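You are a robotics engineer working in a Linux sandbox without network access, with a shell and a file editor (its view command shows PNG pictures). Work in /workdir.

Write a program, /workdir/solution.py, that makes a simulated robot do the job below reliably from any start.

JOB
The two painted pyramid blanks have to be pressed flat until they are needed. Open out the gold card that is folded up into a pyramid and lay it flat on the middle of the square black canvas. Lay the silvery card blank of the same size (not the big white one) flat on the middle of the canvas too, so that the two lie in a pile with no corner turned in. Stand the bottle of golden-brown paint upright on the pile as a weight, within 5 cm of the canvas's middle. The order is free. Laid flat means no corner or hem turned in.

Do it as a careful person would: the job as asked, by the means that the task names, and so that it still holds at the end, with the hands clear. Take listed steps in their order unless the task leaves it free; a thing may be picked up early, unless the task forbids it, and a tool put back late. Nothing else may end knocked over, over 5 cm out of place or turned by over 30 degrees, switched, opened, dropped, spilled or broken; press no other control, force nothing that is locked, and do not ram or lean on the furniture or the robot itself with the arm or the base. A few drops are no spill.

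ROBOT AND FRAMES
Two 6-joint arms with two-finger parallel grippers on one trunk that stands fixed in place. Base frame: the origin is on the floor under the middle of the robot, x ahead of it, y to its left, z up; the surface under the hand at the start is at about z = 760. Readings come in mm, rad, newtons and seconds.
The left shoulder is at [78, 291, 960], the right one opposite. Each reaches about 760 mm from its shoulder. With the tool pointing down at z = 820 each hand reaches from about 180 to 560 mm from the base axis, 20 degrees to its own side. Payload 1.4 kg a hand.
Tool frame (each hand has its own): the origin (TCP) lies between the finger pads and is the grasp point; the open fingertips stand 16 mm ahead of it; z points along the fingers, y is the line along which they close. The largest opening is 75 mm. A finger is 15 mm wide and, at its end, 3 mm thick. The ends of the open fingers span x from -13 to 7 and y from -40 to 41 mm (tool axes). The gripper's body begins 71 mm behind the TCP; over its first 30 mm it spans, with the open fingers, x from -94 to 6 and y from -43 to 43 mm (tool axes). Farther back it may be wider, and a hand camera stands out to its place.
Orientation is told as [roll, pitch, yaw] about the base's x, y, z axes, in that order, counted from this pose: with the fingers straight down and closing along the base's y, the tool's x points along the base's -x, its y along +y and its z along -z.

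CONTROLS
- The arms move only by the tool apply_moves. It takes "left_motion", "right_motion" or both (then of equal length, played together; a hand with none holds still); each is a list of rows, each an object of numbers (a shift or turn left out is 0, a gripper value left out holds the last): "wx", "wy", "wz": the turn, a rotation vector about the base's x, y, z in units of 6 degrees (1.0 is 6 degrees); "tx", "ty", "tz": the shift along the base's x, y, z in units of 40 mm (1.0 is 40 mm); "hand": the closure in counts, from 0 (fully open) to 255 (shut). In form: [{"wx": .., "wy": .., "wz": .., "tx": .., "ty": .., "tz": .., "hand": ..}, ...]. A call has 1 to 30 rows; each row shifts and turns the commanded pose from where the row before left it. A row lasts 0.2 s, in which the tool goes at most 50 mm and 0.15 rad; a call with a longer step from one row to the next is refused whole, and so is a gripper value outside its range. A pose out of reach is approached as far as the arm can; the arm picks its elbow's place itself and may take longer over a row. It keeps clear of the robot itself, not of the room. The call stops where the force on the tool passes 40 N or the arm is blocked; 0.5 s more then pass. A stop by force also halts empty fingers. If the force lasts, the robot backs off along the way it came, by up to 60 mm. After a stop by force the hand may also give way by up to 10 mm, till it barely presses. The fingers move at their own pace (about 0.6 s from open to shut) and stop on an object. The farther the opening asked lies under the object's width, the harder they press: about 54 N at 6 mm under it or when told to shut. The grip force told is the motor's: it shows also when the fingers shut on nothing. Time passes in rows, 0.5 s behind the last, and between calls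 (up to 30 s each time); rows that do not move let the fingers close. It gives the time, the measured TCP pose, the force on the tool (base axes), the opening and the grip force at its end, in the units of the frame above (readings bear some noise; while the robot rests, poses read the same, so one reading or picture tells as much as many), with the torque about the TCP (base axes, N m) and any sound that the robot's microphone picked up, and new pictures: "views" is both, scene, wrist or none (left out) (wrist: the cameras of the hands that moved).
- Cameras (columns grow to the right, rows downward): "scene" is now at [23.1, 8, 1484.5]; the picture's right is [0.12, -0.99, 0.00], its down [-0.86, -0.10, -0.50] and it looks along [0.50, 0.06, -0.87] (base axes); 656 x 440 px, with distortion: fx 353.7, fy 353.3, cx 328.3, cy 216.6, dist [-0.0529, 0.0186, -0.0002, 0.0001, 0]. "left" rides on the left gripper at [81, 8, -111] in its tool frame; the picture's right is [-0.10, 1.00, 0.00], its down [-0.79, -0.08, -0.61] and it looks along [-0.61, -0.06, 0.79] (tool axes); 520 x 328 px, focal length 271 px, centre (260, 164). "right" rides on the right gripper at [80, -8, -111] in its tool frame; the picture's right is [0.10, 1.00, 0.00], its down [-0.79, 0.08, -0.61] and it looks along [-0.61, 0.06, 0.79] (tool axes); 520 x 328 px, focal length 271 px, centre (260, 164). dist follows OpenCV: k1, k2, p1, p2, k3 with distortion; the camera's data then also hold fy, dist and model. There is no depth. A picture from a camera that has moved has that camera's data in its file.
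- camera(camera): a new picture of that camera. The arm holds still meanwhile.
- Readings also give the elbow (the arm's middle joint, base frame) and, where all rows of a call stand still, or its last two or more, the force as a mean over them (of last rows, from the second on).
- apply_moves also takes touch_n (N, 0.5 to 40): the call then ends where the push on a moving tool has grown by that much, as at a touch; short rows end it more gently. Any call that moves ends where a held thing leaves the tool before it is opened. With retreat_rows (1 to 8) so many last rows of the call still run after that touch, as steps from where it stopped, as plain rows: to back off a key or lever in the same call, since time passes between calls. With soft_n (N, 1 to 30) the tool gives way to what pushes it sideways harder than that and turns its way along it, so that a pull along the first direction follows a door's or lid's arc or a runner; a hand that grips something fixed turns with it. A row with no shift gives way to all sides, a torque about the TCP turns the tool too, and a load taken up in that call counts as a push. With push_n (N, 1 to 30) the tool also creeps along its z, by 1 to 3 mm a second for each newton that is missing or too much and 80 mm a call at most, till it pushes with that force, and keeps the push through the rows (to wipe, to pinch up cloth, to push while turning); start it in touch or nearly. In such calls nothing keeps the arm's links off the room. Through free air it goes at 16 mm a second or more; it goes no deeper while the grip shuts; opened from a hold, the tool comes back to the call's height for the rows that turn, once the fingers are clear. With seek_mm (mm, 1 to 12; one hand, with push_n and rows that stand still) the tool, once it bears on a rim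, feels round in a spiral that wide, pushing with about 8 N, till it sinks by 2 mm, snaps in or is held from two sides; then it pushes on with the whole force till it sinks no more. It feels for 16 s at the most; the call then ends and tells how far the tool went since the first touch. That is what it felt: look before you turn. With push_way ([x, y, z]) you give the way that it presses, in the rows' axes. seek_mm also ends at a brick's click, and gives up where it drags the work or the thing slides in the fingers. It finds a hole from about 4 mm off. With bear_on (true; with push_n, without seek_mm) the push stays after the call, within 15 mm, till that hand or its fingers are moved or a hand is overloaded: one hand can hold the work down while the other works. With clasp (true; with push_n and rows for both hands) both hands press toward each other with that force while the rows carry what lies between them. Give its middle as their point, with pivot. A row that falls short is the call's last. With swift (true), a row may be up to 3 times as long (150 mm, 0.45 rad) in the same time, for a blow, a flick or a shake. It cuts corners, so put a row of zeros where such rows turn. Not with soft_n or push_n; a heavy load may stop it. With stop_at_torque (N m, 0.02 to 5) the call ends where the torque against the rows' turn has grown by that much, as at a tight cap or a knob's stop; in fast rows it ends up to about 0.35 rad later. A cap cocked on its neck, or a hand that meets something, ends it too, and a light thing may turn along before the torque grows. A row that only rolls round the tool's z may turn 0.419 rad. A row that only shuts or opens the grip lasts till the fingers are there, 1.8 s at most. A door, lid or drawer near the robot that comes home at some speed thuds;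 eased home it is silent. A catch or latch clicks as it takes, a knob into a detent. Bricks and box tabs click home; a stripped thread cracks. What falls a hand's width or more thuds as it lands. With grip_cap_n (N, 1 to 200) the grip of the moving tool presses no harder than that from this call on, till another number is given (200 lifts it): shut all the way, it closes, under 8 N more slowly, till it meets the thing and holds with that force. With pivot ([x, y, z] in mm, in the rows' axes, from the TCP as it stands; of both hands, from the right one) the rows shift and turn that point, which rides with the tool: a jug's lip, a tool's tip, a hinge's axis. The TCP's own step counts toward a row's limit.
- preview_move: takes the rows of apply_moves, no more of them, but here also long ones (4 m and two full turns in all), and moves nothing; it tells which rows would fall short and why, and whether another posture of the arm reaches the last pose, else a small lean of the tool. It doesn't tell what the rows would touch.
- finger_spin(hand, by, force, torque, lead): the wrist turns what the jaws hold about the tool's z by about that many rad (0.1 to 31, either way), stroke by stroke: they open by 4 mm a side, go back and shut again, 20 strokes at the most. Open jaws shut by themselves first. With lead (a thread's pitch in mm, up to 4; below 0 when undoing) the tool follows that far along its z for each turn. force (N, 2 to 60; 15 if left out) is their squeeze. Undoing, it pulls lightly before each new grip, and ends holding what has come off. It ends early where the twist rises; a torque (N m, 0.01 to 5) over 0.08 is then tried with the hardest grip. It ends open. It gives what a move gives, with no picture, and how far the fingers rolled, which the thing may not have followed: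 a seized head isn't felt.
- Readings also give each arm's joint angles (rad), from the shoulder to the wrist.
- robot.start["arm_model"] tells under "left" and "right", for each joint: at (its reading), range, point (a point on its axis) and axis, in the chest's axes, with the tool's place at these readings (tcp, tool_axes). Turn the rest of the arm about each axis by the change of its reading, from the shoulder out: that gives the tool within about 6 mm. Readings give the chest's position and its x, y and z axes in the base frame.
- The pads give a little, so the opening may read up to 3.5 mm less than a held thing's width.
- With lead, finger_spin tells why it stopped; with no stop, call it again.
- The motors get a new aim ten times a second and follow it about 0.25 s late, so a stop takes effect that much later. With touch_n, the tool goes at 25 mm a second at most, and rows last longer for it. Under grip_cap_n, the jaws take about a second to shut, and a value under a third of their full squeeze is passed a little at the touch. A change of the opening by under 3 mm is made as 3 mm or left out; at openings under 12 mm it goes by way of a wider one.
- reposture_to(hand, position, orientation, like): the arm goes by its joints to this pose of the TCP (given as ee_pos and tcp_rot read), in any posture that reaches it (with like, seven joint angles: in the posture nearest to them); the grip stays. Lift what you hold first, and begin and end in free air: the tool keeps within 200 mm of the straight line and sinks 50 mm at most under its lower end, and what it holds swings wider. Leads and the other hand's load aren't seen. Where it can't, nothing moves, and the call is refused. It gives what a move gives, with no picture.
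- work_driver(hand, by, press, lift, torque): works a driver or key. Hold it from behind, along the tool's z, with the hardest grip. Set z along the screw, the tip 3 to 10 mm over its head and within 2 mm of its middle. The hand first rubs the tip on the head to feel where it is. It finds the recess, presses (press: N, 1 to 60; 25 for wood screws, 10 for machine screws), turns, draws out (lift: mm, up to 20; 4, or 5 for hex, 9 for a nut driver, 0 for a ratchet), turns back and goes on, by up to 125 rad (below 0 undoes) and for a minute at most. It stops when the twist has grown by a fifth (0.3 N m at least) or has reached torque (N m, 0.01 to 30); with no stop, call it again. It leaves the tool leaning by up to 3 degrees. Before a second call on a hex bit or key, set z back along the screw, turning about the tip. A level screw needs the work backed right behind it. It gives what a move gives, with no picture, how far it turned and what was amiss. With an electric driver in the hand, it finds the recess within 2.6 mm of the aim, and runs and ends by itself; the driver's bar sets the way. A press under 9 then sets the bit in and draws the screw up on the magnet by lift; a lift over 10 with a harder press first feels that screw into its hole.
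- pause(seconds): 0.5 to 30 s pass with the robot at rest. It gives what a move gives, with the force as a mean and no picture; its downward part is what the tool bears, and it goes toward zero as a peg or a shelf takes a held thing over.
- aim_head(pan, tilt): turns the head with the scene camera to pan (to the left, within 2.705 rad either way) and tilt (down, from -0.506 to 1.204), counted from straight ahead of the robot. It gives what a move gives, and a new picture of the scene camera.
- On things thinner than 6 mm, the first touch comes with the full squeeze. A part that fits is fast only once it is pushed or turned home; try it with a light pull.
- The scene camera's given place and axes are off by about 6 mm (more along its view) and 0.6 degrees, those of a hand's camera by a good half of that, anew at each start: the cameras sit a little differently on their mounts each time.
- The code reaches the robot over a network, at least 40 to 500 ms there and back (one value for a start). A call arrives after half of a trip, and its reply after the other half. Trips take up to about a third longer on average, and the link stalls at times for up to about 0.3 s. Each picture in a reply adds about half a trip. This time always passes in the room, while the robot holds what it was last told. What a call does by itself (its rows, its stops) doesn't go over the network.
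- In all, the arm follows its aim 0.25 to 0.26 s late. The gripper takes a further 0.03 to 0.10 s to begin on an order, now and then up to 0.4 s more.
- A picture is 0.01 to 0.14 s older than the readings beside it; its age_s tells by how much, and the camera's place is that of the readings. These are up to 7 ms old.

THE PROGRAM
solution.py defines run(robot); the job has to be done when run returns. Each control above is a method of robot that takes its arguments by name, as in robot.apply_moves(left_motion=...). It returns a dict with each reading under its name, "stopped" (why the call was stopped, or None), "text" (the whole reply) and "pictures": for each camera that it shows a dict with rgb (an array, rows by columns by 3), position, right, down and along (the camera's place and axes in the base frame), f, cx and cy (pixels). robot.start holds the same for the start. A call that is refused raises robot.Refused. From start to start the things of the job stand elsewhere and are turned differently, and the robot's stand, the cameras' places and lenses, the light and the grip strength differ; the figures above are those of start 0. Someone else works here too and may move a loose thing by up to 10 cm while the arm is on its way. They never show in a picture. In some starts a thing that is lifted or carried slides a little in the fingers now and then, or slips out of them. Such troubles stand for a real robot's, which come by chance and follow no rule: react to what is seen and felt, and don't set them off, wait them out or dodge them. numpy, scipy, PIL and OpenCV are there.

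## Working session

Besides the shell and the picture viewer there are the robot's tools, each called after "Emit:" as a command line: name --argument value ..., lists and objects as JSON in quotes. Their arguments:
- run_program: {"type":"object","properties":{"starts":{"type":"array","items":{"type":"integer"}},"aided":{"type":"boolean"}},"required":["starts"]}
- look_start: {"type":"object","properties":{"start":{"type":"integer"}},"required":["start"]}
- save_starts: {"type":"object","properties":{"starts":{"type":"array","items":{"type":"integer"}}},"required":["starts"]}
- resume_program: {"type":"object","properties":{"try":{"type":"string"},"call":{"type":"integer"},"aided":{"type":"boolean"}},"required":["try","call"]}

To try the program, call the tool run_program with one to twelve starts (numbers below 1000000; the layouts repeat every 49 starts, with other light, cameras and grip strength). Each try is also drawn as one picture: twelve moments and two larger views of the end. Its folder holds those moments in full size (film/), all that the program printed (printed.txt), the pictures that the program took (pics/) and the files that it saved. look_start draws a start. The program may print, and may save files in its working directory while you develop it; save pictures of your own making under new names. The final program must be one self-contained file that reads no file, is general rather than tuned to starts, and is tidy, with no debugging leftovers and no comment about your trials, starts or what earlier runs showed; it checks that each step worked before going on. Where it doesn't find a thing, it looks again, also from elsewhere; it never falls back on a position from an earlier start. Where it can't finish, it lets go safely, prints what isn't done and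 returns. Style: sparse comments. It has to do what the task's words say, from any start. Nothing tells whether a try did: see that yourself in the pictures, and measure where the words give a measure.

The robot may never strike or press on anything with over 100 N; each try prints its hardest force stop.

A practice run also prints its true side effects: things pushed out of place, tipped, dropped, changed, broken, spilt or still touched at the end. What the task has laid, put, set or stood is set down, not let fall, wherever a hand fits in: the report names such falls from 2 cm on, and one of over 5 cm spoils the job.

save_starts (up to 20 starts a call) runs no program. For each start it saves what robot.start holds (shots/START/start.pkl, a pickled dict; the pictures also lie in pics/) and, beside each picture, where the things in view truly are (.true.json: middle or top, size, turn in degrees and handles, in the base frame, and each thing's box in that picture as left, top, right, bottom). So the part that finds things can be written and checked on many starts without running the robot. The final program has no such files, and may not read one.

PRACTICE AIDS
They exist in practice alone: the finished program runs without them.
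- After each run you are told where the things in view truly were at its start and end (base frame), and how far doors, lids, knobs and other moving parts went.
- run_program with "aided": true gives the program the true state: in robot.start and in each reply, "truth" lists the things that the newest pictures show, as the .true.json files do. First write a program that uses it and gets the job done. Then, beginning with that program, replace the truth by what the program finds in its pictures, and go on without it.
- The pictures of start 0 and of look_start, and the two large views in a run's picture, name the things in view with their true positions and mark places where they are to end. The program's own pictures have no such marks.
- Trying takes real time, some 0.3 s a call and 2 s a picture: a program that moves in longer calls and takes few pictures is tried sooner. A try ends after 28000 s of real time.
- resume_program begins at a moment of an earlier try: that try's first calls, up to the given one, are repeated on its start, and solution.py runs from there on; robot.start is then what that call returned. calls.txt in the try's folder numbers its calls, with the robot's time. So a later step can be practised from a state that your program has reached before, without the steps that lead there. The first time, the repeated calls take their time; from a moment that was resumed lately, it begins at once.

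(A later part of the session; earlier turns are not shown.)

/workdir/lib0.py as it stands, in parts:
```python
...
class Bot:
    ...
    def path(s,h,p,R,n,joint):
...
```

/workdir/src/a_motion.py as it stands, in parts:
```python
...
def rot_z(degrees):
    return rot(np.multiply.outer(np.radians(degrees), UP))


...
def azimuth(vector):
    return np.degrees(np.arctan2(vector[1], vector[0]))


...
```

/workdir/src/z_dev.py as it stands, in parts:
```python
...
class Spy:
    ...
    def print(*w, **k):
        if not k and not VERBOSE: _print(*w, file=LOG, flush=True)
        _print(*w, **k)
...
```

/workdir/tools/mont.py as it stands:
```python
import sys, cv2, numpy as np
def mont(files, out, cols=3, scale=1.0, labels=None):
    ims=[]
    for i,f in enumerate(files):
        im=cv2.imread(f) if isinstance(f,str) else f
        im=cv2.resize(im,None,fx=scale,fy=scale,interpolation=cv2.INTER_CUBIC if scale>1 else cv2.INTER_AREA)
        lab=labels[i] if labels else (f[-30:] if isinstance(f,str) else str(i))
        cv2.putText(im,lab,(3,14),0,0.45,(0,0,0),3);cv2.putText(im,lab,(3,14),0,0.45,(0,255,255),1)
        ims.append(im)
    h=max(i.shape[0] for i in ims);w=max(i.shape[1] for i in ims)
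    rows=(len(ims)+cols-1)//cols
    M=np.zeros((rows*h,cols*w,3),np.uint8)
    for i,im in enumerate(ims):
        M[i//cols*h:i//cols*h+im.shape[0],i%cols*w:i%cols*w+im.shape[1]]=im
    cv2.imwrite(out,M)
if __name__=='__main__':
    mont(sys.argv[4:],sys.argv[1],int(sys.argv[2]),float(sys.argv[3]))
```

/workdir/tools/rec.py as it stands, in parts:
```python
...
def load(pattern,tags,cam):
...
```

```bash
cd /workdir && cat src/d_plan.py src/z_dev.py; cat /tmp/e11.py; ps aux | grep tset | head
```

```text
from c_find import *

HAND_BALLS = np.array([[0, 0, 0], [-15, 0, -35], [-44, 0, -86], [-44, 0, -130], [88, 0, -120], [35, 0, -115],
                       [-44, 0, -166]], float)
HAND_RADII = np.array([14, 28, 62, 40, 26, 20, 42, 46], float)
BOTTLE_BALLS = np.array([[0, 0, 30, 36], [0, 0, 78, 26]], float)
CLUTTER_TOP = TABLE_Z + 100
CARRY_TILT = 55.0
CARRY_Z = TABLE_Z + 42
CROSSING_LIFT = 22.0
BITE = 20.0
RIM_STEP = 21.7
Stance = namedtuple("Stance", "spot R places dislike")
COST, LEGS = [], []  #dev


def hand_balls(arm, p, R):
    """Middles of balls that enclose the hand, its camera and the motor that stands out from the wrist."""
    balls = p[..., None, :] + HAND_BALLS @ R.swapaxes(-1, -2)
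    wrist = balls[..., -1, :]
    out = np.cross(R[..., 2], np.cross(UP, wrist - arm.points[0]))
    motor = wrist + 75 * out / np.linalg.norm(out, axis=-1, keepdims=True)
    return np.concatenate([balls, motor[..., None, :]], -2)


def beside_or_above(aside, balls, top):
    return (np.hypot(np.maximum(aside, 0), np.maximum(balls[..., 2] - top, 0)) - HAND_RADII).min(-1)


def hand_gaps(scene, balls):
    """A hand's distances from the robot's stand, the bottle and the other things."""
    to_bottle = np.linalg.norm(balls[..., :2] - scene.bottle[:2], axis=-1) - BOTTLE_RADIUS
    return (beside_or_above(balls[..., 0] - STAND_FRONT, balls, STAND_TOP),
            beside_or_above(to_bottle, balls, scene.bottle[2] + 100),
            beside_or_above(scene.free_space(balls), balls, CLUTTER_TOP))


def hand_obstacle(arm, p, R):
    """Balls (x, y, z, radius) round a hand at one or several places."""
    balls = hand_balls(arm, p, R).reshape(-1, 3)
    return np.c_[balls, np.resize(HAND_RADII, len(balls))]


def bottle_obstacle(feet):
    return (np.insert(feet.reshape(-1, 1, 3), 3, 0, 2) + BOTTLE_BALLS).reshape(-1, 4)


def best_apart(spots, merits):
    """Indices of a few of the best spots that lie well apart."""
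    chosen = []
    for index in np.argsort(-merits):
        if merits[index] > merits.max() - 40 and all(flat_distance(spots[index], spots[i]) > 22 for i in chosen):
            chosen.append(index)
    return chosen[:6]


def choose_stance(scene, arm, stances, *obstacles):
    """The clearest and best liked of the stances in which the hand reaches all its places."""
    others = np.concatenate(obstacles)

    def cost(stance):
        balls = hand_balls(arm, stance.places, stance.R)
        stand, _, clutter = (gaps.min() for gaps in hand_gaps(scene, balls))
        apart = (np.linalg.norm(balls[:, :, None] - others[:, :3], axis=-1) - others[:, 3]).min((0, 2)) - HAND_RADII
        crowding = shortfall(stand, 35) ** 2 / 5 + shortfall(clutter, 10) / 2 + (shortfall(apart, 40) ** 2).sum() / 20
        return stance.dislike + crowding

    for stance in sorted(stances, key=cost):
        q = arm.solve(stance.places[0], stance.R)
        paths = (arm.line(place, q=q) for place in stance.places)
        if q is not None and all(path and arm.leeway(path[-1]) > 0.18 for path in paths):
            COST[:] = [cost(stance), stance.dislike]  #dev
            return stance
    raise Trouble("a place is out of reach")


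def unit(degrees):
    """A direction on the table as a complex number."""
    return np.exp(1j * np.radians(degrees))


def to_points(plane, z=0.0):
    return np.stack(np.broadcast_arrays(plane.real, plane.imag, z), -1)


def to_plane(points):
    return points[..., 0] + 1j * points[..., 1]


def rim_points(corners):
    """Evenly spaced points round an outline whose corners run anticlockwise."""
    edges = zip(corners, np.roll(corners, -1))
    return np.concatenate([np.linspace(a, b, round(abs(b - a) / RIM_STEP), endpoint=False) for a, b in edges])


def snag(rim, depth, lowness):
    """How badly a card's low edges butt against what they enter, by plan, moment and point of its rim.

    An edge rides up onto a thing only if it comes aslant, with its raised end first.
    """
    normal = -1j * (np.roll(rim, -1, -1) - np.roll(rim, 1, -1))[:, 1:]
    leading = (np.diff(rim, axis=1) * np.conj(normal)).real > 0
    leading = leading | np.roll(leading, 1, -1) | np.roll(leading, -1, -1)
    crossings = sum((depth[:, 1:] > doubt) & (depth[:, :-1] <= doubt) for doubt in (0, -12))
    slant = (np.maximum(np.roll(depth, 1, -1), np.roll(depth, -1, -1)) - depth)[:, 1:] / RIM_STEP
    return 200 * (crossings * leading * lowness * shortfall(slant, 0.5) ** 4).sum((1, 2))


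def first_leg(scene, way):
    """The next stretch to slide the gold blank; it makes a detour where its edges would catch on the straight way."""
    rim = rim_points(to_plane(blank_outline(scene.gold)))
    lowness = np.interp(abs(rim - to_plane(scene.gold)), (70, 105), (0, 1))
    goal, bends = to_plane(way), to_plane(way[:2] / 2 + grid(*[np.arange(-120, 121, 15.0)] * 2))
    bends = np.r_[goal, bends[abs(bends) > 30]][:, None]
    shares = np.linspace(0, 1, 13)
    rims = rim + np.c_[bends * shares, bends + (goal - bends) * shares[1:]][..., None]
    depths = on_blank(scene.silver, to_points(rims)), scene.on_canvas(to_points(rims))
    cost = sum(snag(rims, depth, lowness) for depth in depths) + (abs(bends) + abs(goal - bends))[:, 0] / 4
    cost[1:] += 15
    LEGS[:] = cost[0] - abs(goal) / 4, cost.min() - abs(goal) / 4  #dev
    return capped(to_points(bends[cost.argmin(), 0]), 90)


class Carry:
    """A way to draw the silver blank onto the canvas by a corner, with no low edge running against its side."""

    SHARES = np.linspace(0, 1, 31)
    BLEND = np.maximum(1 - abs(5 * SHARES - np.arange(6)[:, None]), 0)
    # The blank's rim from the held corner, with its crease along the real axis.
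    RIM = rim_points(np.array([0, 2, 1 + 1j, 2 + 2j, 2j]) * CARD_HALF * unit(-45))

    def __init__(self, scene, arm, corner, crease, az):
        self.scene, self.arm, self.shoulder = scene, arm, complex(*arm.points[0][:2])
        self.start = complex(*(corner + CREASE * heading(crease))[:2])
        self.crease, self.az = crease, az
        foot = rim_points(to_plane(blank_shape(scene.gold[None], 0.0)[0, :, 1]))
        rider = CREASE + (foot - to_plane(scene.silver)) * unit(-crease)
        self.outline = np.r_[self.RIM, rider[abs(rider - CREASE) < 200][::5]]
        # The blank hangs low away from the hand, and the pyramid's foot where it juts into the blank's notch.
        self.rims = ((self.RIM, np.interp(abs(self.RIM), (55, 105), (0, 1))),
                     (rider, np.interp(abs(rider - 2 * CARD_HALF * unit(-45)), (100, 160), (1, 0))))
        plan = max(map(self.search, range(5)), key=lambda plan: self.merit(plan[None])[0])
        corners, turns = self.course(plan[None])
        self.turns = turns[0]
        self.grips = to_points(corners[0] + BITE * unit(az + self.turns), CARRY_Z)
        self.grips[:, 2] += CROSSING_LIFT * self.lifts(corners[0], self.turns)
        self.bottle_gap = self.gaps(corners, turns)[1].min()
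        balls, cards = self.sweep(corners, turns)
        self.swept = np.r_[balls.reshape(-1, 3), to_points(cards[..., ::4]).reshape(-1, 3)]
        self.merit(plan[None])  #dev

    def search(self, seed):
        """A good plan: the blank's turn at five stages, and its middle's offsets from the straight way at four."""
        random = np.random.default_rng(seed)
        final = random.uniform(30, 135, (1000, 1)) - self.crease
        turns = final * np.linspace(0.2, 1, 5) ** random.uniform(0.5, 4, (1000, 1))
        turns[:, :4] += random.normal(size=(1000, 1)) * [15, 20, 20, 10]
        offsets = (random.normal(size=(1000, 2, 1)) * [35, 50, 50, 35]).reshape(1000, 8)
        plans = np.c_[turns, offsets]
        for _ in range(30):
            kept = plans[np.argsort(-self.merit(plans))[:30]]
            mixes = random.normal(size=(220, 30)) / np.sqrt(30)
            plans = np.r_[kept, kept[random.integers(8, size=220)] + mixes @ (kept - kept.mean(0))
                          + random.normal(size=(220, 13))]
        return kept[0]

    def course(self, plans):
        """The held corner's places and the blank's turns along each plan."""
        turns = plans[:, :5] @ self.BLEND[1:]
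        goals = complex(*self.scene.canvas[:2]) + APEX_OFFSET * unit(self.crease - 45 + turns[:, -1:])
        offsets = (plans[:, 5:9] + 1j * plans[:, 9:]) @ self.BLEND[1:5]
        return self.start + self.SHARES * (goals - self.start) + offsets - CREASE * unit(self.crease + turns), turns

    def lifts(self, corners, turns):
        """From 0 to 1: the corner is held high only while the edges beside it cross the canvas's rim.

        Held high for longer, it tilts the pyramid, whose back foot then drags on that rim.
        """
        edges = self.RIM[(abs(self.RIM) > 30) & (abs(np.angle(self.RIM)) > 0.78)]
        depth = self.scene.on_canvas(to_points(corners[:, None] + unit(self.crease + turns)[:, None] * edges))
        depth = np.maximum.accumulate(depth)
        near = (abs(edges) < 115) & (depth[-1] > 0)
        crossed = min(self.SHARES[(depth[:, near] > 0).all(1).argmax()], 0.8)
        rising = np.interp(depth.max(1), (-42, -20), (0, 1))
        return np.minimum(rising, np.interp(self.SHARES - crossed, (0.02, 0.12), (1, 0)))

    def sweep(self, corners, turns):
        """Where the hand passes, with its coming and going, and where the cards' rims do."""
        picks = np.r_[0, 0:31:3, 30]
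        along = np.r_[-25, np.full(11, BITE), BITE - 45]
        az = self.az + turns[:, picks]
        p = to_points(corners[:, picks] + along * unit(az), CARRY_Z - 10)
        R = rot_z(az.ravel()).reshape(*az.shape, 3, 3) @ tool(0, CARRY_TILT, 90)
        ways = unit(self.crease + turns[:, ::2, None])
        return hand_balls(self.arm, p, R), corners[:, ::2, None] + ways * self.outline

    def gaps(self, corners, turns):
        """Distances from the stand, from the bottle, of the hand from other things and of the cards from them."""
        balls, cards = self.sweep(corners, turns)
        stand, bottle, clutter = (gaps.min(1) for gaps in hand_gaps(self.scene, balls))
        brushed = abs(cards - complex(*self.scene.bottle[:2])).min((1, 2)) - BOTTLE_RADIUS
        return stand, np.minimum(bottle, brushed), clutter, self.scene.free_space(to_points(cards)).min(2)

    def merit(self, plans):
        corners, turns = self.course(plans)
        ways = unit(self.crease + turns)[..., None]
        rims = [(corners[..., None] + ways * rim, lowness) for rim, lowness in self.rims]
        snags = [snag(rim, self.scene.on_canvas(to_points(rim)), lowness) for rim, lowness in rims]
        # The wrist's joints limit how far the fingers can point aside of the arm.
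        reach = abs(corners - self.shoulder)
        aside = wrap(self.az + turns - np.degrees(np.angle(corners - self.shoulder)))
        strain = (shortfall(aside, np.interp(reach, (220, 300, 350), (32, 10, -20)))
                  + shortfall(np.interp(reach, (220, 300, 450, 620, 710), (125, 95, 70, 36, 5)), aside)).max(1)
        way = abs(np.diff(rims[0][0][..., ::8], axis=1)).mean(2).sum(1) / 20 + abs(np.diff(turns)).sum(1) / 15
        askew = abs(wrap(self.crease + turns[:, -1] - 35 - self.scene.canvas[2], 90)) / 10
        stand, bottle, clutter, beside = self.gaps(corners, turns)
        crowding = (2 * shortfall(stand, 15) + np.minimum(shortfall(bottle, 35) / 2, 8) + shortfall(clutter, 10) / 10
                    + (shortfall(beside, 30) ** 2).mean(1) / 3)
        self.report = dict(snag=(round(float(snags[0][0]), 1), round(float(snags[1][0]), 1)), strain=round(strain[0]), stand=round(stand[0]), clutter=round(clutter[0]), beside=round(beside[0].min()))  #dev
        return -(sum(snags) + 3 * strain + way + askew + crowding)
import pickle, copy, time
np.set_printoptions(suppress=True, linewidth=200)
REC, TRUTH, LOG = [], {}, open('log.txt', 'w')
def TRACE(*w):
    print(*w, file=LOG, flush=True)
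    if VERBOSE: print(*w)
def _truth():
    T, o = TRUTH, ''
    try:
        c = np.array(T['black canvas panel']['centre'][:2]); o += f"can {c} "
        for k, n in (('sil', 'top silver blank'), ('gold', 'folded gold pyramid')):
            t = T[n]; C = np.array(t['own_corners'], float)
            m = least_squares(lambda a: np.linalg.norm(C - a, axis=1) - 152.7, np.r_[C.mean(0)[:2], t['top_z'] + 1]).x
            o += f"{k} {(m[:2] - c).round()} c{np.linalg.norm(np.array(t['centre'][:2]) - c):.0f} az {azimuth(C[0] + C[1] - C[2] - C[3]):.0f} top {t['top_z'] - 760:.0f} open {t['lies_open']} "
        w = T.get('big white pyramid blank'); o += f"w {np.array(w['centre'][:2])} " if w else ''
        b = T['gold paint bottle']; o += f"bot {np.array(b['centre'][:2]) - c} z {b['foot_top_z'][0] - 760} tilt {b['tilt']}"
    except KeyError: pass
    return o.replace('. ', ' ').replace('.]', ']')
class Spy:
    def __init__(s, robot): s.robot, s.start, s.Refused, s.n = robot, robot.start, robot.Refused, 0
    def __getattr__(s, name):
        def call(**k):
            r = getattr(s.robot, name)(**k); s.n += 1
            LAST.update(r)
            for t in r.get('truth') or []: TRUTH[t['name']] = t
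            if r.get('stopped') or 'out of reach' in r['text']: TRACE('  STOP call', s.n, r.get('stopped'), [l[:200] for l in r['text'].split(chr(10)) if 'out of reach' in l])
            if r.get('pictures') and name != 'aim_head':
                import sys
                f = sys._getframe(1); names = []
                while f: names.append(f.f_code.co_name); f = f.f_back
                tag = next(n for n in names if n not in ('play', 'slide', 'shift', 'grip', 'travel', 'look', 'picture'))
                P = {c: {a: (cv2.imencode('.png', v)[1] if a == 'rgb' else v) for a, v in p.items()} for c, p in r['pictures'].items()}
                REC.append((tag, P, copy.deepcopy(TRUTH), {a: v for a, v in LAST.items() if a not in ('pictures', 'truth', 'text')}))
                pickle.dump(REC, open('rec.pkl', 'wb'))
            SPY[0] = s.n
            return r
        return call
def PEEK(job):
    if not TRUTH: return ''
    job.robot.camera(camera='scene'); b = TRUTH.get('gold paint bottle')
    if not b: return ''
    return f"z {b['foot_top_z'][0] - 760} tilt {b['tilt']} at {np.array(b['centre'][:2]) - TRUTH.get('black canvas panel', {'centre': [0, 0]})['centre'][:2]}"
def GOLD(job):
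    if not TRUTH: return ''
    job.robot.camera(camera='scene'); t = TRUTH.get('folded gold pyramid')
    return f"corner z {np.array(t['own_corners'])[:, 2] - 760} top {t['top_z'] - 760} hands {job.height(job.left) - 760:.0f} {job.height(job.right) - 760:.0f} open {job.body.opening(job.left)} {job.body.opening(job.right)}"
SPY, LAST = [0], {}
_look, _run = Job.look, run
def look(self):
    MATCH.clear(); s = _look(self); c = s.canvas if s.canvas is not None else np.zeros(3)
    f = lambda p: None if p is None else np.r_[p[:2] - c[:2], p[2:]].round().astype(int).tolist()
    TRACE(f'[{SPY[0]}] LOOK can', c.round(), 'sil', f(s.silver), 'gold', f(s.gold), 'bot', f(s.bottle), np.round(MATCH, 2))
    if TRUTH: TRACE('    TRUE', _truth())
    return s
Job.look = look
_print = print
def run(robot):
    global print
    def print(*w, **k):
        if not k and not VERBOSE: _print(*w, file=LOG, flush=True)
        _print(*w, **k)
    for t in robot.start.get('truth') or []: TRUTH[t['name']] = t
    _run(Spy(robot))
VERBOSE = False
CUT = None
# resume with the cards apart: no earlier scene, so seed the silver card's search from the truth
_fs = find_silver
def find_silver(view, canvas, hidden, gold, last=None):
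    if last is None and 'top silver blank' in TRUTH:
        C = np.array(TRUTH['top silver blank']['own_corners'], float)
        last = np.r_[C.mean(0)[:2], azimuth(C[0] + C[1] - C[2] - C[3]), 0]
    return _fs(view, canvas, hidden, gold, last)
agent    13575  0.0  0.0   4320  2664 ?        S    23:13   0:00 grep tset
```

```bash
cd /workdir && cat src/a_motion.py src/b_view.py
```

```text
"""Presses the two pyramid blanks flat on the canvas, under the paint bottle.

The gold pyramid stands on the silver blank, so both are drawn onto the canvas together by the silver one's corner.
There the pyramid is pressed open, the cards are slid to the middle, and the bottle is stood on them.
Each step is chosen from a new look at the table. Lengths are in mm; angles are in degrees, except those of joints.
"""
from collections import namedtuple
from functools import cached_property
from itertools import cycle, product

import cv2
import numpy as np
from scipy.optimize import least_squares  #dev
from scipy.spatial.transform import Rotation

UP = np.array([0.0, 0.0, 1.0])
TOOL_DOWN = np.diag([-1.0, 1.0, -1.0])
JOINTS = [0, 1, 3, 4, 5, 6]
FRICTION_LAG = np.array([4, 15, 8, 6, 6, 5]) / 1000
SHUT = 255


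class Trouble(Exception):
    """A step cannot be done."""


def rot(vector):
    return Rotation.from_rotvec(vector).as_matrix()


def rotvec(matrix):
    return Rotation.from_matrix(matrix).as_rotvec()


def rot_z(degrees):
    return rot(np.multiply.outer(np.radians(degrees), UP))


def heading(degrees):
    return rot_z(degrees)[:, 0]


def azimuth(vector):
    return np.degrees(np.arctan2(vector[1], vector[0]))


def wrap(degrees, period=360.0):
    return (degrees + period / 2) % period - period / 2


def at_height(point, z):
    return np.array([point[0], point[1], z], float)


def flat_distance(a, b):
    return float(np.hypot(a[0] - b[0], a[1] - b[1]))


def shortfall(values, wanted):
    return np.maximum(wanted - values, 0)


def capped(vector, length):
    return vector * length / max(np.linalg.norm(vector), length)


def tool(az, tilt, roll=0.0):
    """Fingers leaning by tilt towards az; roll +90 puts the camera on their left."""
    return rot_z(az) @ rot([0, -np.radians(tilt), 0]) @ TOOL_DOWN @ rot_z(roll)


def between(first, final, count):
    """Orientations evenly spread from one to another."""
    return rot(np.linspace(0, 1, count)[:, None] * rotvec(final @ first.T)) @ first


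def counts(opening):
    return int(round(SHUT * (1 - opening / 75)))


class Arm:
    """One arm's kinematics, and the pose that it was last told."""

    def __init__(self, start, side):
        model = start["arm_model"][side]
        origin, axes = np.array(start["chest position"]), np.array(start["chest axes"])
        self.side = side
        self.zero = np.array(model["at"])[JOINTS]
        self.limits = np.array(model["range"])[JOINTS]
        self.points = np.array(model["point"])[JOINTS] @ axes + origin
        self.axes = np.array(model["axis"])[JOINTS] @ axes
        self.axes /= np.linalg.norm(self.axes, axis=1)[:, None]
        self.tcp = np.array(model["tcp"]) @ axes + origin
        self.frame = Rotation.from_matrix((np.array(model["tool_axes"]) @ axes).T).as_matrix()
        self.sync(start)

    def chain(self, q):
        turns = rot(self.axes * (np.asarray(q) - self.zero)[:, None])
        R, shift, points, axes = np.eye(3), np.zeros(3), [], []
        for point, axis, turn in zip(self.points, self.axes, turns):
            points.append(R @ point + shift)
            axes.append(R @ axis)
            shift = shift + R @ (point - turn @ point)
            R = R @ turn
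        return R @ self.tcp + shift, R @ self.frame, np.array(points), np.array(axes)

    def pose(self, q=None):
        return self.chain(self.q if q is None else q)[:2]

    def track(self, p, R, q, margin=0.04):
        """Joint angles for the pose, found from q on, and what they miss it by."""
        for _ in range(40):
            now, frame, points, axes = self.chain(q)
            error = np.r_[p - now, 200 * rotvec(R @ frame.T)]
            if np.linalg.norm(error) < 0.1:
                break
            jac = np.r_[np.cross(axes, now - points).T, 200 * axes.T]
            step = np.linalg.solve(jac.T @ jac + 50 * np.eye(6), jac.T @ error)
            step *= min(1, 0.5 / max(abs(step).max(), 1e-9))
            before, q = q, np.clip(q + step, self.limits[:, 0] + margin, self.limits[:, 1] - margin)
            if abs(q - before).max() < 1e-4:
                break
        return q, np.linalg.norm(error)

    def solve(self, p, R):
        """Joint angles for the pose, or None."""
        swing = -np.radians(self.bearing(p - 150 * R[:, 2]))
        for roll in (0.0, 1.5, -1.5):
            q, miss = self.track(p, R, np.array([swing, 0.6, 1.5, 0.5, 1.57, roll]))
            if miss < 1:
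                return q
        return None

    def leeway(self, q):
        return min((q - self.limits[:, 0]).min(), (self.limits[:, 1] - q).min())

    def bearing(self, point):
        return azimuth(point - self.points[0])

    def points_over(self, point, z):
        """Points over this one at a height of at least z, each nearer to the shoulder."""
        return [at_height(point - back * heading(self.bearing(point)), max(point[2], z)) for back in (0, 25, 50)]

    def measured(self, reply):
        angles = Rotation.from_euler("xyz", reply[self.side + "_tcp_rot"])
        return np.array(reply[self.side + "_ee_pos"]), angles.as_matrix() @ TOOL_DOWN

    def sync(self, reply):
        self.told = self.measured(reply)
        self.q = self.track(*self.told, np.array(reply[self.side + "_joint angles"])[JOINTS], 0)[0]
        self.lead = np.zeros(6)

    def line(self, p, R=None, step=30.0, q=None):
        """Joint angles along a straight move, or None where it leaves the reach."""
        q = self.q if q is None else q
        p0, R0 = self.pose(q)
        turn = np.zeros(3) if R is None else rotvec(R @ R0.T)
        count = int(max(np.linalg.norm(p - p0) / step, np.linalg.norm(turn) / min(0.1, step / 200))) + 1
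        path = []
        for share in np.arange(1, count + 1) / count:
            q, miss = self.track(p0 + share * (p - p0), rot(share * turn) @ R0, q)
            if miss > 2:
                return None
            path.append(q)
        return path

    def swing(self, goal, q=None):
        """Joint angles along a move by the joints."""
        q = self.q if q is None else q
        fine = [q + s * (goal - q) for s in np.linspace(0, 1, 13)]
        poses = [self.pose(each) for each in fine]
        rows = max(max(np.linalg.norm(b[0] - a[0]) / 36, np.linalg.norm(rotvec(b[1] @ a[1].T)) / 0.11)
                   for a, b in zip(poses, poses[1:]))
        count = int(12 * rows) + 1
        return [q + (i + 1) / count * (goal - q) for i in range(count)]

    def row(self, q, gain):
        """The next row, leading each joint by the lag that its friction causes."""
        self.lead = np.clip(self.lead + gain * (q - self.q), -FRICTION_LAG, FRICTION_LAG)
        self.q = q
        p, R = self.pose(q + self.lead)
        shift, turn = capped(p - self.told[0], 49), capped(rotvec(R @ self.told[1].T), 0.147)
        self.told = self.told[0] + shift, rot(turn) @ self.told[1]
        values = np.r_[shift / 40, np.degrees(turn) / 6]
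        return dict(zip(("tx", "ty", "tz", "wx", "wy", "wz"), map(float, values)))


class Body:
    """Plays joint paths on the robot and keeps its latest reply."""

    def __init__(self, robot):
        self.robot, self.reply = robot, robot.start
        self.left, self.right = Arm(robot.start, "left"), Arm(robot.start, "right")

    def play(self, paths, hand=None, rest=0, views=None, gain=4, **options):
        """True if the paths were played to their ends."""
        if any(path is None for path in paths.values()):
            raise Trouble("a pose is out of reach")
        length = max(map(len, paths.values())) + rest
        for first in range(0, length, 30):
            call = dict(options)
            for arm, path in paths.items():
                rows = [arm.row(path[min(i, len(path) - 1)], gain) for i in range(first, min(first + 30, length))]
                if hand is not None:
                    rows[0]["hand"] = hand
                call[arm.side + "_motion"] = rows
            if views and first + 30 >= length:
                call["views"] = views
            try:
                self.reply = self.robot.apply_moves(**call)
                stopped = self.reply["stopped"] or "out of reach" in self.reply["text"]
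            except self.robot.Refused:
                stopped = True
            if stopped:
                self.left.sync(self.reply)
                self.right.sync(self.reply)
                return False
        return True

    def slide(self, arm, p, R=None, step=30.0, **options):
        return self.play({arm: arm.line(p, R, step)}, **options)

    def shift(self, arm, by, step=30.0, **options):
        return self.slide(arm, arm.pose()[0] + by, None, step, **options)

    def settle(self, arm, p):
        """Nudges the hand till it reads at p, without the lead for friction, which overshoots in small moves."""
        for _ in range(8):
            miss = p - arm.measured(self.reply)[0]
            if np.linalg.norm(miss) < 2.5 or not self.shift(arm, capped(miss, 8), gain=0):
                break

    def grip(self, arm, hand, rest=3, **options):
        return self.play({arm: [arm.q]}, hand, rest, **options)

    def opening(self, arm):
        return self.reply[arm.side + "_opening"]
from a_motion import *


class View:
    """A picture with its camera."""

    def __init__(self, picture, shift=(0, 0, 0)):
        self.rgb = picture["rgb"].astype(np.float32)
        self.origin = np.array(picture["position"], float) + shift
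        self.axes = np.array([picture["right"], picture["down"], picture["along"]], float)
        self.focal = np.array([picture["f"], picture.get("fy", picture["f"])])
        self.centre = np.array([picture["cx"], picture["cy"]]) - 0.5
        self.k1, self.k2 = picture.get("dist", (0, 0))[:2]

    def bulge(self, xy):
        r2 = np.minimum((xy ** 2).sum(-1, keepdims=True), 2)
        return 1 + r2 * (self.k1 + r2 * self.k2)

    def project(self, points):
        local = (points - self.origin) @ self.axes.T
        xy = local[..., :2] / np.maximum(local[..., 2:], 1)
        return xy * self.bulge(xy) * self.focal + self.centre

    def ray(self, pixels):
        seen = xy = (np.asarray(pixels, float) - self.centre) / self.focal
        for _ in range(5):
            xy = seen / self.bulge(xy)
        return xy @ self.axes[:2] + self.axes[2]

    def hit(self, pixels, z):
        ray = self.ray(pixels)
        return self.origin + ray * (z - self.origin[2]) / ray[..., 2:]

    def mask(self, *shapes, margin=1):
        """1 where the convex faces of the shapes show, else 0."""
        mask = np.zeros(self.rgb.shape[:2], np.float32)
        for faces in shapes:
            for face in np.int32(self.project(faces).round()).reshape(-1, faces.shape[-2], 2):
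                cv2.fillConvexPoly(mask, face, 1)
        return cv2.dilate(mask, np.ones((2 * margin + 1,) * 2))

    def channel(self, weights, blur=0.7):
        return cv2.GaussianBlur(self.rgb @ np.float32(weights), (0, 0), blur)


RED, GREEN, BLUE = np.eye(3)


def sample(image, pixels):
    flat = np.float32(pixels).reshape(-1, 2)
    padded = np.resize(flat, (-(-len(flat) // 1024), 1024, 2))
    values = cv2.remap(image, padded, None, cv2.INTER_LINEAR, borderMode=cv2.BORDER_REPLICATE)
    return values.reshape(-1, *image.shape[2:])[:len(flat)].reshape(pixels.shape[:-1] + image.shape[2:])


def grid(*axes):
    return np.stack(np.meshgrid(*axes, indexing="ij"), -1).reshape(-1, len(axes))


def find_corner(view, corner, diagonal):
    """Pixel of a light card's square corner near where it is expected, or None."""
    light = view.channel(GREEN)
    pixel = view.project(corner)
    edges = [view.project(corner + 50 * heading(diagonal + turn)) - pixel for turn in (45, -45)]
    angles = [np.arctan2(e[1], e[0]) for e in edges]
    inward = np.sign(np.sin(angles[1] - angles[0]))
    steps = np.linspace(4, 44, 11)[:, None]
    for reach, pitch, gap, fan in ((75, 2.5, 2.5, 13), (3, 0.5, 1.2, 41)):
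        spots = pixel + grid(*[np.arange(-reach, reach + pitch, pitch)] * 2)
        scores = []
        for angle, side in zip(angles, (inward, -inward)):
            turned = angle + np.linspace(-0.3, 0.3, fan)
            along = np.stack([np.cos(turned), np.sin(turned)], -1)[:, None]
            across = side * gap * along[..., ::-1] * [-1, 1]
            points = spots[:, None, None] + steps * along
            step = sample(light, points + across) - sample(light, points - across)
            scores.append(np.tanh(step / 70).mean(-1).max(-1))
        best = np.argmax(scores[0] + scores[1])
        pixel = spots[best]
    return pixel if min(scores[0][best], scores[1][best]) > 0.2 else None


def find_fingertip(view, tip, knuckle):
    """Pixel of the dark fingertip near where it is expected, or None."""
    red = view.channel(RED)
    (u, v), root = np.round(view.project(tip)).astype(int), np.round(view.project(knuckle)).astype(int)
    left, top = u - 40, v - 22
    window = red[top:root[1] + 10, left:u + 30]
    dark, ground = np.percentile(window[-20:], 15), np.percentile(window[:10], 20)
    if ground < dark + 50:
        return None
    _, labels = cv2.connectedComponents(np.uint8(window < 0.6 * dark + 0.4 * ground))
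    finger = np.bincount(labels[-20:].ravel(), minlength=2)[1:].argmax() + 1
    rows, columns = np.nonzero(labels == finger)
    if len(rows) < 100:
        return None
    pixel = np.array([left + columns[rows <= rows.min() + 3].mean(), top + rows.min()])
    return pixel if np.linalg.norm(pixel - (u, v)) < 20 else None
```

```bash
cd /workdir && nproc && ps aux | grep -c tset; cat tools/tset.py; ls -la /tmp/*.pkl; python - <<'E'
import pickle
for n in ('old0','old1','new1'):
    try: print(n, len(pickle.load(open(f'/tmp/{n}.pkl','rb'))))
    except Exception as e: print(n,e)
E
ps -eo pid,ppid,etime,time,cmd | grep -v 'ps -eo' | tail -20; cat /tmp/bite.py; cat tools/rec.py; ls runs | tail -8
```

```text
2
3
"""python tools/tset.py SRC OUT STEP PART : gold and silver finders on view/set.pkl; canvas and bottle fits are cached."""
import sys, os, pickle, time
os.environ['OMP_NUM_THREADS']=os.environ['OPENBLAS_NUM_THREADS']='1'
sys.path[:0]=['/workdir/'+sys.argv[1]]
import cv2; cv2.setNumThreads(1)
from c_find import *
import c_find
exec(open('/workdir/tools/tfind.py').read().split('from c_find import *')[1].split('def draw')[0])
S=pickle.load(open('/workdir/view/set.pkl','rb')); step,part=int(sys.argv[3]),int(sys.argv[4])
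runs=sorted({s[0] for s in S}); keep=set(runs[part::step]); S=[(i,)+s for i,s in enumerate(S) if s[0] in keep]
fc,fb=c_find.find_canvas,c_find.find_bottle
os.makedirs('/workdir/view/cache',exist_ok=True)
out=[];prev=None
for i,run,tag,p,T in S:
    p=dict(p,rgb=cv2.imdecode(p['rgb'],1))
    if run!=prev: last=None
    prev=run; ts=tsilver(T)
    if last and (abs(wrap(ts[2]-last.silver[2]))>15 or flat_distance(ts,last.silver)>150):
        turn=ts[2]-last.silver[2]; last.silver[2]+=turn
        if hasattr(last,'twist'): last.silver[:2]=ts[:2]+(18,-12)
        else: last.gold[2]+=turn
    f=f'/workdir/view/cache/{i}.pkl'; C=pickle.load(open(f,'rb')) if os.path.exists(f) else {}
    def cached(fn,name):
        def g(v,*a):
            k=(name,)+tuple(x for x in a if np.isscalar(x))
            if k not in C: C[k]=fn(v,*a)
            return C[k]
        return g
    c_find.find_canvas,c_find.find_bottle=cached(fc,'c'),cached(fb,'b')
    MATCH.clear(); s=Scene(p,last); pickle.dump(C,open(f,'wb'))
    if not s.missing() and tag=='survey': last=s
    out.append((i,run,tag,s.canvas,None if s.gold is None else s.gold.copy(),None if s.silver is None else s.silver.copy(),tcanvas(T),tgold(T),ts,MATCH[-2:],T['top silver blank']['top_z']))
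    pickle.dump(out,open(sys.argv[2],'wb'))
-rw-r--r-- 1 agent agent  34205 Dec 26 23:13 /tmp/new1.pkl
-rw-r--r-- 1 agent agent 244228 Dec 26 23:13 /tmp/old0.pkl
-rw-r--r-- 1 agent agent 243244 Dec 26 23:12 /tmp/old1.pkl
old0 594
old1 593
new1 76
  368     2    10:20:34 00:00:00 [kworker/0:1H-kblockd]
  446   445    10:20:27 00:00:00 bash /dev/fd/3
11262     2    01:52:02 00:00:00 [kworker/u8:0-ext4-rsv-conversion]
11847     2    01:10:47 00:00:24 [kdamond.0]
12689     2       39:02 00:00:00 [kworker/1:0-events_power_efficient]
13246     1       23:14 00:00:00 bash /dev/fd/3
13284     2       21:29 00:00:00 [kworker/0:1-mm_percpu_wq]
13377     2       12:14 00:00:00 [kworker/u8:2-ext4-rsv-conversion]
13378     2       10:22 00:00:00 [kworker/1:1-events_freezable]
13379     2       07:25 00:00:00 [kworker/0:2-mm_percpu_wq]
13411     2       05:34 00:00:00 [kworker/u8:3-writeback]
13441     2       04:28 00:00:00 [kworker/1:2-cgroup_pidlist_destroy]
13470     2       01:07 00:00:00 [kworker/0:0-events]
13603   446       00:00 00:00:00 bash /dev/fd/3
13604 13603       00:00 00:00:00 bash /dev/fd/3
13615 13604       00:00 00:00:00 tail -20
from replay import *
from scipy.optimize import least_squares
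import sys
for tag,P,T,rep in pickle.load(open(f'runs/{sys.argv[1]}/rec.pkl','rb')):
    if tag not in('grip_apex','look_closely','GOLD') : continue
    t=T['folded gold pyramid'];C=np.array(t['own_corners'],float)
    side=sys.argv[2]; p=np.array(rep[side+'_ee_pos'])
    r=least_squares(lambda a:np.linalg.norm(C-a,axis=1)-152.7,np.r_[C.mean(0)[:2],t['top_z']+1]).x
    print(tag,list(P),'apex',r,'tcp',p,'rot',np.degrees(rep[side+'_tcp_rot']),'corners',C[:,:2].ravel())
    if tag=='GOLD': break
import sys,glob,pickle,cv2,numpy as np,re
sys.path.insert(0,'/workdir/tools')
from mont import mont
def load(pattern,tags,cam):
    out=[]
    for r in sorted(glob.glob('/workdir/runs/'+pattern+'*')):
        try: R=pickle.load(open(r+'/rec.pkl','rb'))
        except Exception: continue
        for tag,P,T,rep in R:
            if re.fullmatch(tags,tag) and cam in P:
                p=dict(P[cam]);p['rgb']=cv2.imdecode(p['rgb'],1);out.append((r.split('/')[-1],tag,p,T,rep))
    return out
if __name__=='__main__':
    # pattern tags cam cols scale [x0 y0 x1 y1]
    D=load(*sys.argv[1:4]);box=list(map(int,sys.argv[6:10]))
    ims=[d[2]['rgb'][:,:,::-1].copy() for d in D]
    if box: ims=[i[box[1]:box[3],box[0]:box[2]] for i in ims]
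    mont(ims,'/workdir/view/a.png',int(sys.argv[4]),float(sys.argv[5]),[d[0].replace('start','')+' '+d[1] for d in D])
070_start234
070_start235
070_start236
070_start237
070_start238
071_start235
072_start235
073_start235
```

```bash
cd /workdir && sed -n 1,30p tools/tfind.py; cat tools/replay.py; python - <<'E'
import json,glob,numpy as np,sys
sys.path[:0]=['src']
from c_find import *
from scipy.optimize import least_squares
for s in (0,1,2,3,10,38,39,40,48):
    f=glob.glob(f'shots/{s}/pics/*scene.true.json') or glob.glob(f'shots/{s}/**/*scene*.true.json',recursive=True)
    T=json.load(open(f[0])); T=T if isinstance(T,list) else T.get('things',T)
    T={t['name']:t for t in T}
    C=np.array(T['top silver blank']['own_corners'],float); G=np.array(T['folded gold pyramid']['own_corners'],float)
    m=C.mean(0); az=azimuth(C[0]+C[1]-C[2]-C[3])
    print(s,m.round(),round(az),((G-m)@rot_z(az)).round().tolist())
E
```

```text
import sys,time;sys.path[:0]=['/workdir/tools','/workdir/src']
from rec import load
from mont import mont
from c_find import *
def tsilver(T):
    C=np.array(T['top silver blank']['own_corners'],float);return np.r_[C.mean(0)[:2],azimuth(C[0]+C[1]-C[2]-C[3]),0]
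def tgold(T):
    t=T['folded gold pyramid'];C=np.array(t['own_corners'],float)
    r=least_squares(lambda a:np.linalg.norm(C-a,axis=1)-152.7,np.r_[C.mean(0)[:2],t['top_z']+1]).x
    return np.r_[r[:2],azimuth(C[0]+C[1]-C[2]-C[3]),t['top_z']-C[:,2].mean()]
def tcanvas(T):
    t=T['black canvas panel'];return np.r_[t['centre'][:2],t['yaw']]
def tbottle(T):
    t=T['gold paint bottle'];return np.r_[t['centre'][:2],t['foot_top_z'][0]]
def draw(im,view,faces,col,S):
    for f in faces: cv2.polylines(im,[np.int32(((view.project(f)+.5)*S-.5)*16)],True,col,1,cv2.LINE_AA,4)
def d(a,b,per=360):
    if a is None: return None
    e=a-b;e[2]=wrap(e[2],per);return str(e.round().astype(int).tolist()).replace(' ','')
if __name__=='__main__':
  ims=[]
  for run,tag,p,T,rep in load(sys.argv[1],sys.argv[2],'scene'):
    v=View(p);t=time.time();MATCH.clear()
    c=find_canvas(v);g=find_gold(v,763);s=find_silver(v,763,g,g);b=find_bottle(v,760)
    print(run,'c',d(c,tcanvas(T),90),'g',d(g,tgold(T)),'s',d(s,tsilver(T)),'b',d(b,tbottle(T)),np.round(MATCH,2),f'{time.time()-t:.1f}s')
    im=cv2.resize(p['rgb'][:,:,::-1],None,fx=2,fy=2,interpolation=cv2.INTER_CUBIC)
    draw(im,v,canvas_shape(c[None])[0],(0,255,0),2);draw(im,v,blank_shape(g[None],763)[0],(255,0,0),2);draw(im,v,blank_shape(s[None],763)[0],(0,160,0),2)
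    if b is not None: draw(im,v,bottle_shape(b[None],v.origin)[0],(255,255,0),2)
    ims.append(im[240:720,400:900])
  mont(ims,'/workdir/view/a.png',4,0.8,['']*len(ims))
"""Helpers to replay a run's scene pictures offline."""
import sys, json, glob, pickle, cv2, numpy as np
sys.path.insert(0, '/workdir/src'); sys.path.insert(0, '/workdir/tools')
np.set_printoptions(suppress=True, linewidth=200, precision=1)
from e_job import *
import e_job, c_find, d_plan
def pic(path):
    p = json.load(open(path[:-4] + '.json')); p['rgb'] = cv2.imread(path)[..., ::-1].copy(); return p
def start(n):
    return pickle.load(open(f'/workdir/shots/{n % 49}/start.pkl', 'rb'))
class Fake:
    class Refused(Exception): pass
    def __init__(s, n): s.start = start(n)
def draw(scene, scale=3, box=None):
    v = scene.view; im = cv2.resize(np.uint8(v.rgb[..., ::-1]), None, fx=scale, fy=scale, interpolation=cv2.INTER_CUBIC)
    def poly(faces, col):
        for f in faces: cv2.polylines(im, [np.int32((v.project(f) + 0.5) * scale)], True, col, 1)
    if scene.canvas is not None: poly(canvas_shape(scene.canvas[None])[0], (0, 255, 0))
    if scene.silver is not None: poly(blank_shape(scene.silver[None], scene.base)[0], (255, 128, 0))
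    if scene.gold is not None: poly(blank_shape(scene.gold[None], scene.base)[0], (0, 255, 255))
    if box:
        c = np.int32(v.project(scene.middle + [box[2], 0, 0]) * scale); w, h = box[0] * scale, box[1] * scale
        im = im[max(c[1] - h, 0):c[1] + h, max(c[0] - w, 0):c[0] + w]
    return im
0 [694. 133. 764.] -15 [[-92.0, -7.0, 2.0], [-90.0, -15.0, 2.0], [118.0, -74.0, -2.0], [69.0, 136.0, -2.0]]
1 [694. 134. 764.] -15 [[-92.0, -7.0, 2.0], [-90.0, -16.0, 2.0], [118.0, -74.0, -2.0], [69.0, 136.0, -2.0]]
2 [694. 183. 764.] -15 [[-92.0, -7.0, 2.0], [-90.0, -15.0, 2.0], [118.0, -74.0, -2.0], [69.0, 136.0, -2.0]]
3 [694.  84. 764.] -15 [[-92.0, -7.0, 2.0], [-90.0, -16.0, 2.0], [118.0, -74.0, -2.0], [69.0, 136.0, -2.0]]
10 [694. 134. 764.] -15 [[-92.0, -7.0, 2.0], [-90.0, -16.0, 2.0], [118.0, -74.0, -2.0], [69.0, 136.0, -2.0]]
38 [694. 134. 764.] -15 [[-92.0, -7.0, 2.0], [-90.0, -16.0, 2.0], [118.0, -74.0, -2.0], [69.0, 136.0, -2.0]]
39 [644.  84. 764.] -15 [[-92.0, -7.0, 2.0], [-90.0, -16.0, 2.0], [118.0, -74.0, -2.0], [69.0, 136.0, -2.0]]
40 [644.  84. 764.] -15 [[-92.0, -7.0, 2.0], [-90.0, -16.0, 2.0], [118.0, -74.0, -2.0], [69.0, 136.0, -2.0]]
48 [608. 231. 764.] 30 [[-92.0, -6.0, 2.0], [-90.0, -16.0, 2.0], [117.0, -74.0, -2.0], [69.0, 136.0, -2.0]]
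```

```bash
cd /workdir && cat runs/073_start235/log.txt | cut -c1-260; PYTHONPATH=$PYTHONPATH:tools python /tmp/bite.py 073_start235 left; python tools/rec.py 073 'look_closely|grip_apex' left 2 1.5
```

```text
[3] LOOK can [274.   9.  89.] sil [12, 12, 77, 0] gold [370, 86, 175, 37] bot [181, -336, 760] [0.63 0.86 0.93 0.86]
    TRUE 
carry gold left -5 -125 [22. 22.]
gold shift left stance 15 55 [14.  6.  5.] spot [370.  86.] cost [22. 22.] 0.61
touch left tip z 789 lag -4 held 7 now 0.4
lane [-0. -0. -2.] 15
lane [-1.  0. -0.] 17
lane [ 1. -0.  1.] 19
lane [-0.  0.  0.] 21
lane [ 0. -0. -1.] 23
lane [-1. -0. -1.] 25
grip 1.5
lifted corner z [125. 177.  60.   8.] top 177.0 hands 117 290 open 1.5 15.5
over corner z [110. 158. 113.  42.] top 158.0 hands 118 290 open 1.5 15.5
down corner z [ 51. 100. 116.  17.] top 116.0 hands 58 290 open 1.5 15.5
[38] LOOK can [275.   8.  89.] sil [10, 13, 78, 0] gold [53, 186, 52, 4] bot [181, -335, 760] [0.5  0.86 0.87 0.79]
    TRUE can [275  16] sil [11 15] c9 az 77 top 20 open 1.0 gold [ 50 185] c172 az 51 top 21 open 1.0 w [513 386] bot [ 174 -334] z 0.0 tilt 0
carry gold left -118 -128 [13. 13.]
Trouble: a place is out of reach
[43] LOOK can [275.   8.  89.] sil [11, 13, 78, 0] gold [53, 186, 53, 6] bot [180, -334, 760] [0.5  0.86 0.87 0.79]
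    TRUE can [275  16] sil [11 15] c9 az 77 top 20 open 1.0 gold [ 50 185] c172 az 51 top 21 open 1.0 w [513 386] bot [ 174 -334] z 0.0 tilt 0
carry gold left -117 -127 [13. 13.]
Trouble: a place is out of reach
[48] LOOK can [275.   8.  89.] sil [11, 13, 78, 0] gold [53, 187, 52, 0] bot [180, -334, 760] [0.5  0.86 0.87 0.79]
    TRUE can [275  16] sil [11 15] c9 az 77 top 20 open 1.0 gold [ 50 185] c172 az 51 top 21 open 1.0 w [513 386] bot [ 174 -334] z 0.0 tilt 0
carry gold left -118 -128 [13. 13.]
Trouble: a place is out of reach
[53] LOOK can [275.   8.  89.] sil [11, 13, 78, 0] gold [53, 187, 52, 0] bot [181, -334, 760] [0.5  0.86 0.87 0.79]
    TRUE can [275  16] sil [11 15] c9 az 77 top 20 open 1.0 gold [ 50 185] c172 az 51 top 21 open 1.0 w [513 386] bot [ 174 -334] z 0.0 tilt 0
carry gold left -118 -128 [13. 13.]
Trouble: a place is out of reach
[58] LOOK can [275.   8.  89.] sil [11, 13, 78, 0] gold [53, 187, 52, 0] bot [180, -334, 760] [0.5  0.86 0.87 0.79]
    TRUE can [275  16] sil [11 15] c9 az 77 top 20 open 1.0 gold [ 50 185] c172 az 51 top 21 open 1.0 w [513 386] bot [ 174 -334] z 0.0 tilt 0
carry gold left -118 -128 [13. 13.]
Trouble: a place is out of reach
[63] LOOK can [275.   8.  89.] sil [10, 13, 78, 0] gold [53, 187, 52, 0] bot [180, -334, 760] [0.5  0.86 0.87 0.79]
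    TRUE can [275  16] sil [11 15] c9 az 77 top 20 open 1.0 gold [ 50 185] c172 az 51 top 21 open 1.0 w [513 386] bot [ 174 -334] z 0.0 tilt 0
carry gold left -118 -128 [13. 13.]
Trouble: a place is out of reach
[68] LOOK can [275.   8.  89.] sil [11, 13, 78, 0] gold [53, 186, 52, 0] bot [181, -335, 760] [0.5  0.86 0.86 0.79]
    TRUE can [275  16] sil [11 15] c9 az 77 top 20 open 1.0 gold [ 50 185] c172 az 51 top 21 open 1.0 w [513 386] bot [ 174 -334] z 0.0 tilt 0
carry gold left -118 -128 [13. 13.]
Trouble: a place is out of reach
[73] LOOK can [275.   8.  89.] sil [11, 13, 78, 0] gold [53, 186, 52, 0] bot [181, -335, 760] [0.5  0.86 0.87 0.79]
    TRUE can [275  16] sil [11 15] c9 az 77 top 20 open 1.0 gold [ 50 185] c172 az 51 top 21 open 1.0 w [513 386] bot [ 174 -334] z 0.0 tilt 0
carry gold left -118 -128 [13. 13.]
Trouble: a place is out of reach
[78] LOOK can [275.   8.  89.] sil [11, 13, 78, 0] gold [53, 186, 52, 0] bot [181, -335, 760] [0.5  0.86 0.87 0.79]
    TRUE can [275  16] sil [11 15] c9 az 77 top 20 open 1.0 gold [ 50 185] c172 az 51 top 21 open 1.0 w [513 386] bot [ 174 -334] z 0.0 tilt 0
Not done: the gold card is not on the canvas's middle; the bottle does not stand on the canvas's middle
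look_closely ['left'] apex [643.8 100.6 797.1] tcp [623.6  49.7 939.5] rot [-54.3   0.2  85.5] corners [541. 207. 522.  16. 736. -16. 756. 199.]
grip_apex ['left'] apex [688.6 105.8 797.2] tcp [683.3  99.1 802.4] rot [-55.2   0.5  85.5] corners [622. 238. 548.  59. 742. -33. 825. 166.]
GOLD ['scene'] apex [692.4 105.3 867.9] tcp [682.2 100.1 877. ] rot [-54.7   0.6  85.2] corners [638. 247. 566.  55. 721. -37. 795. 158.]
```

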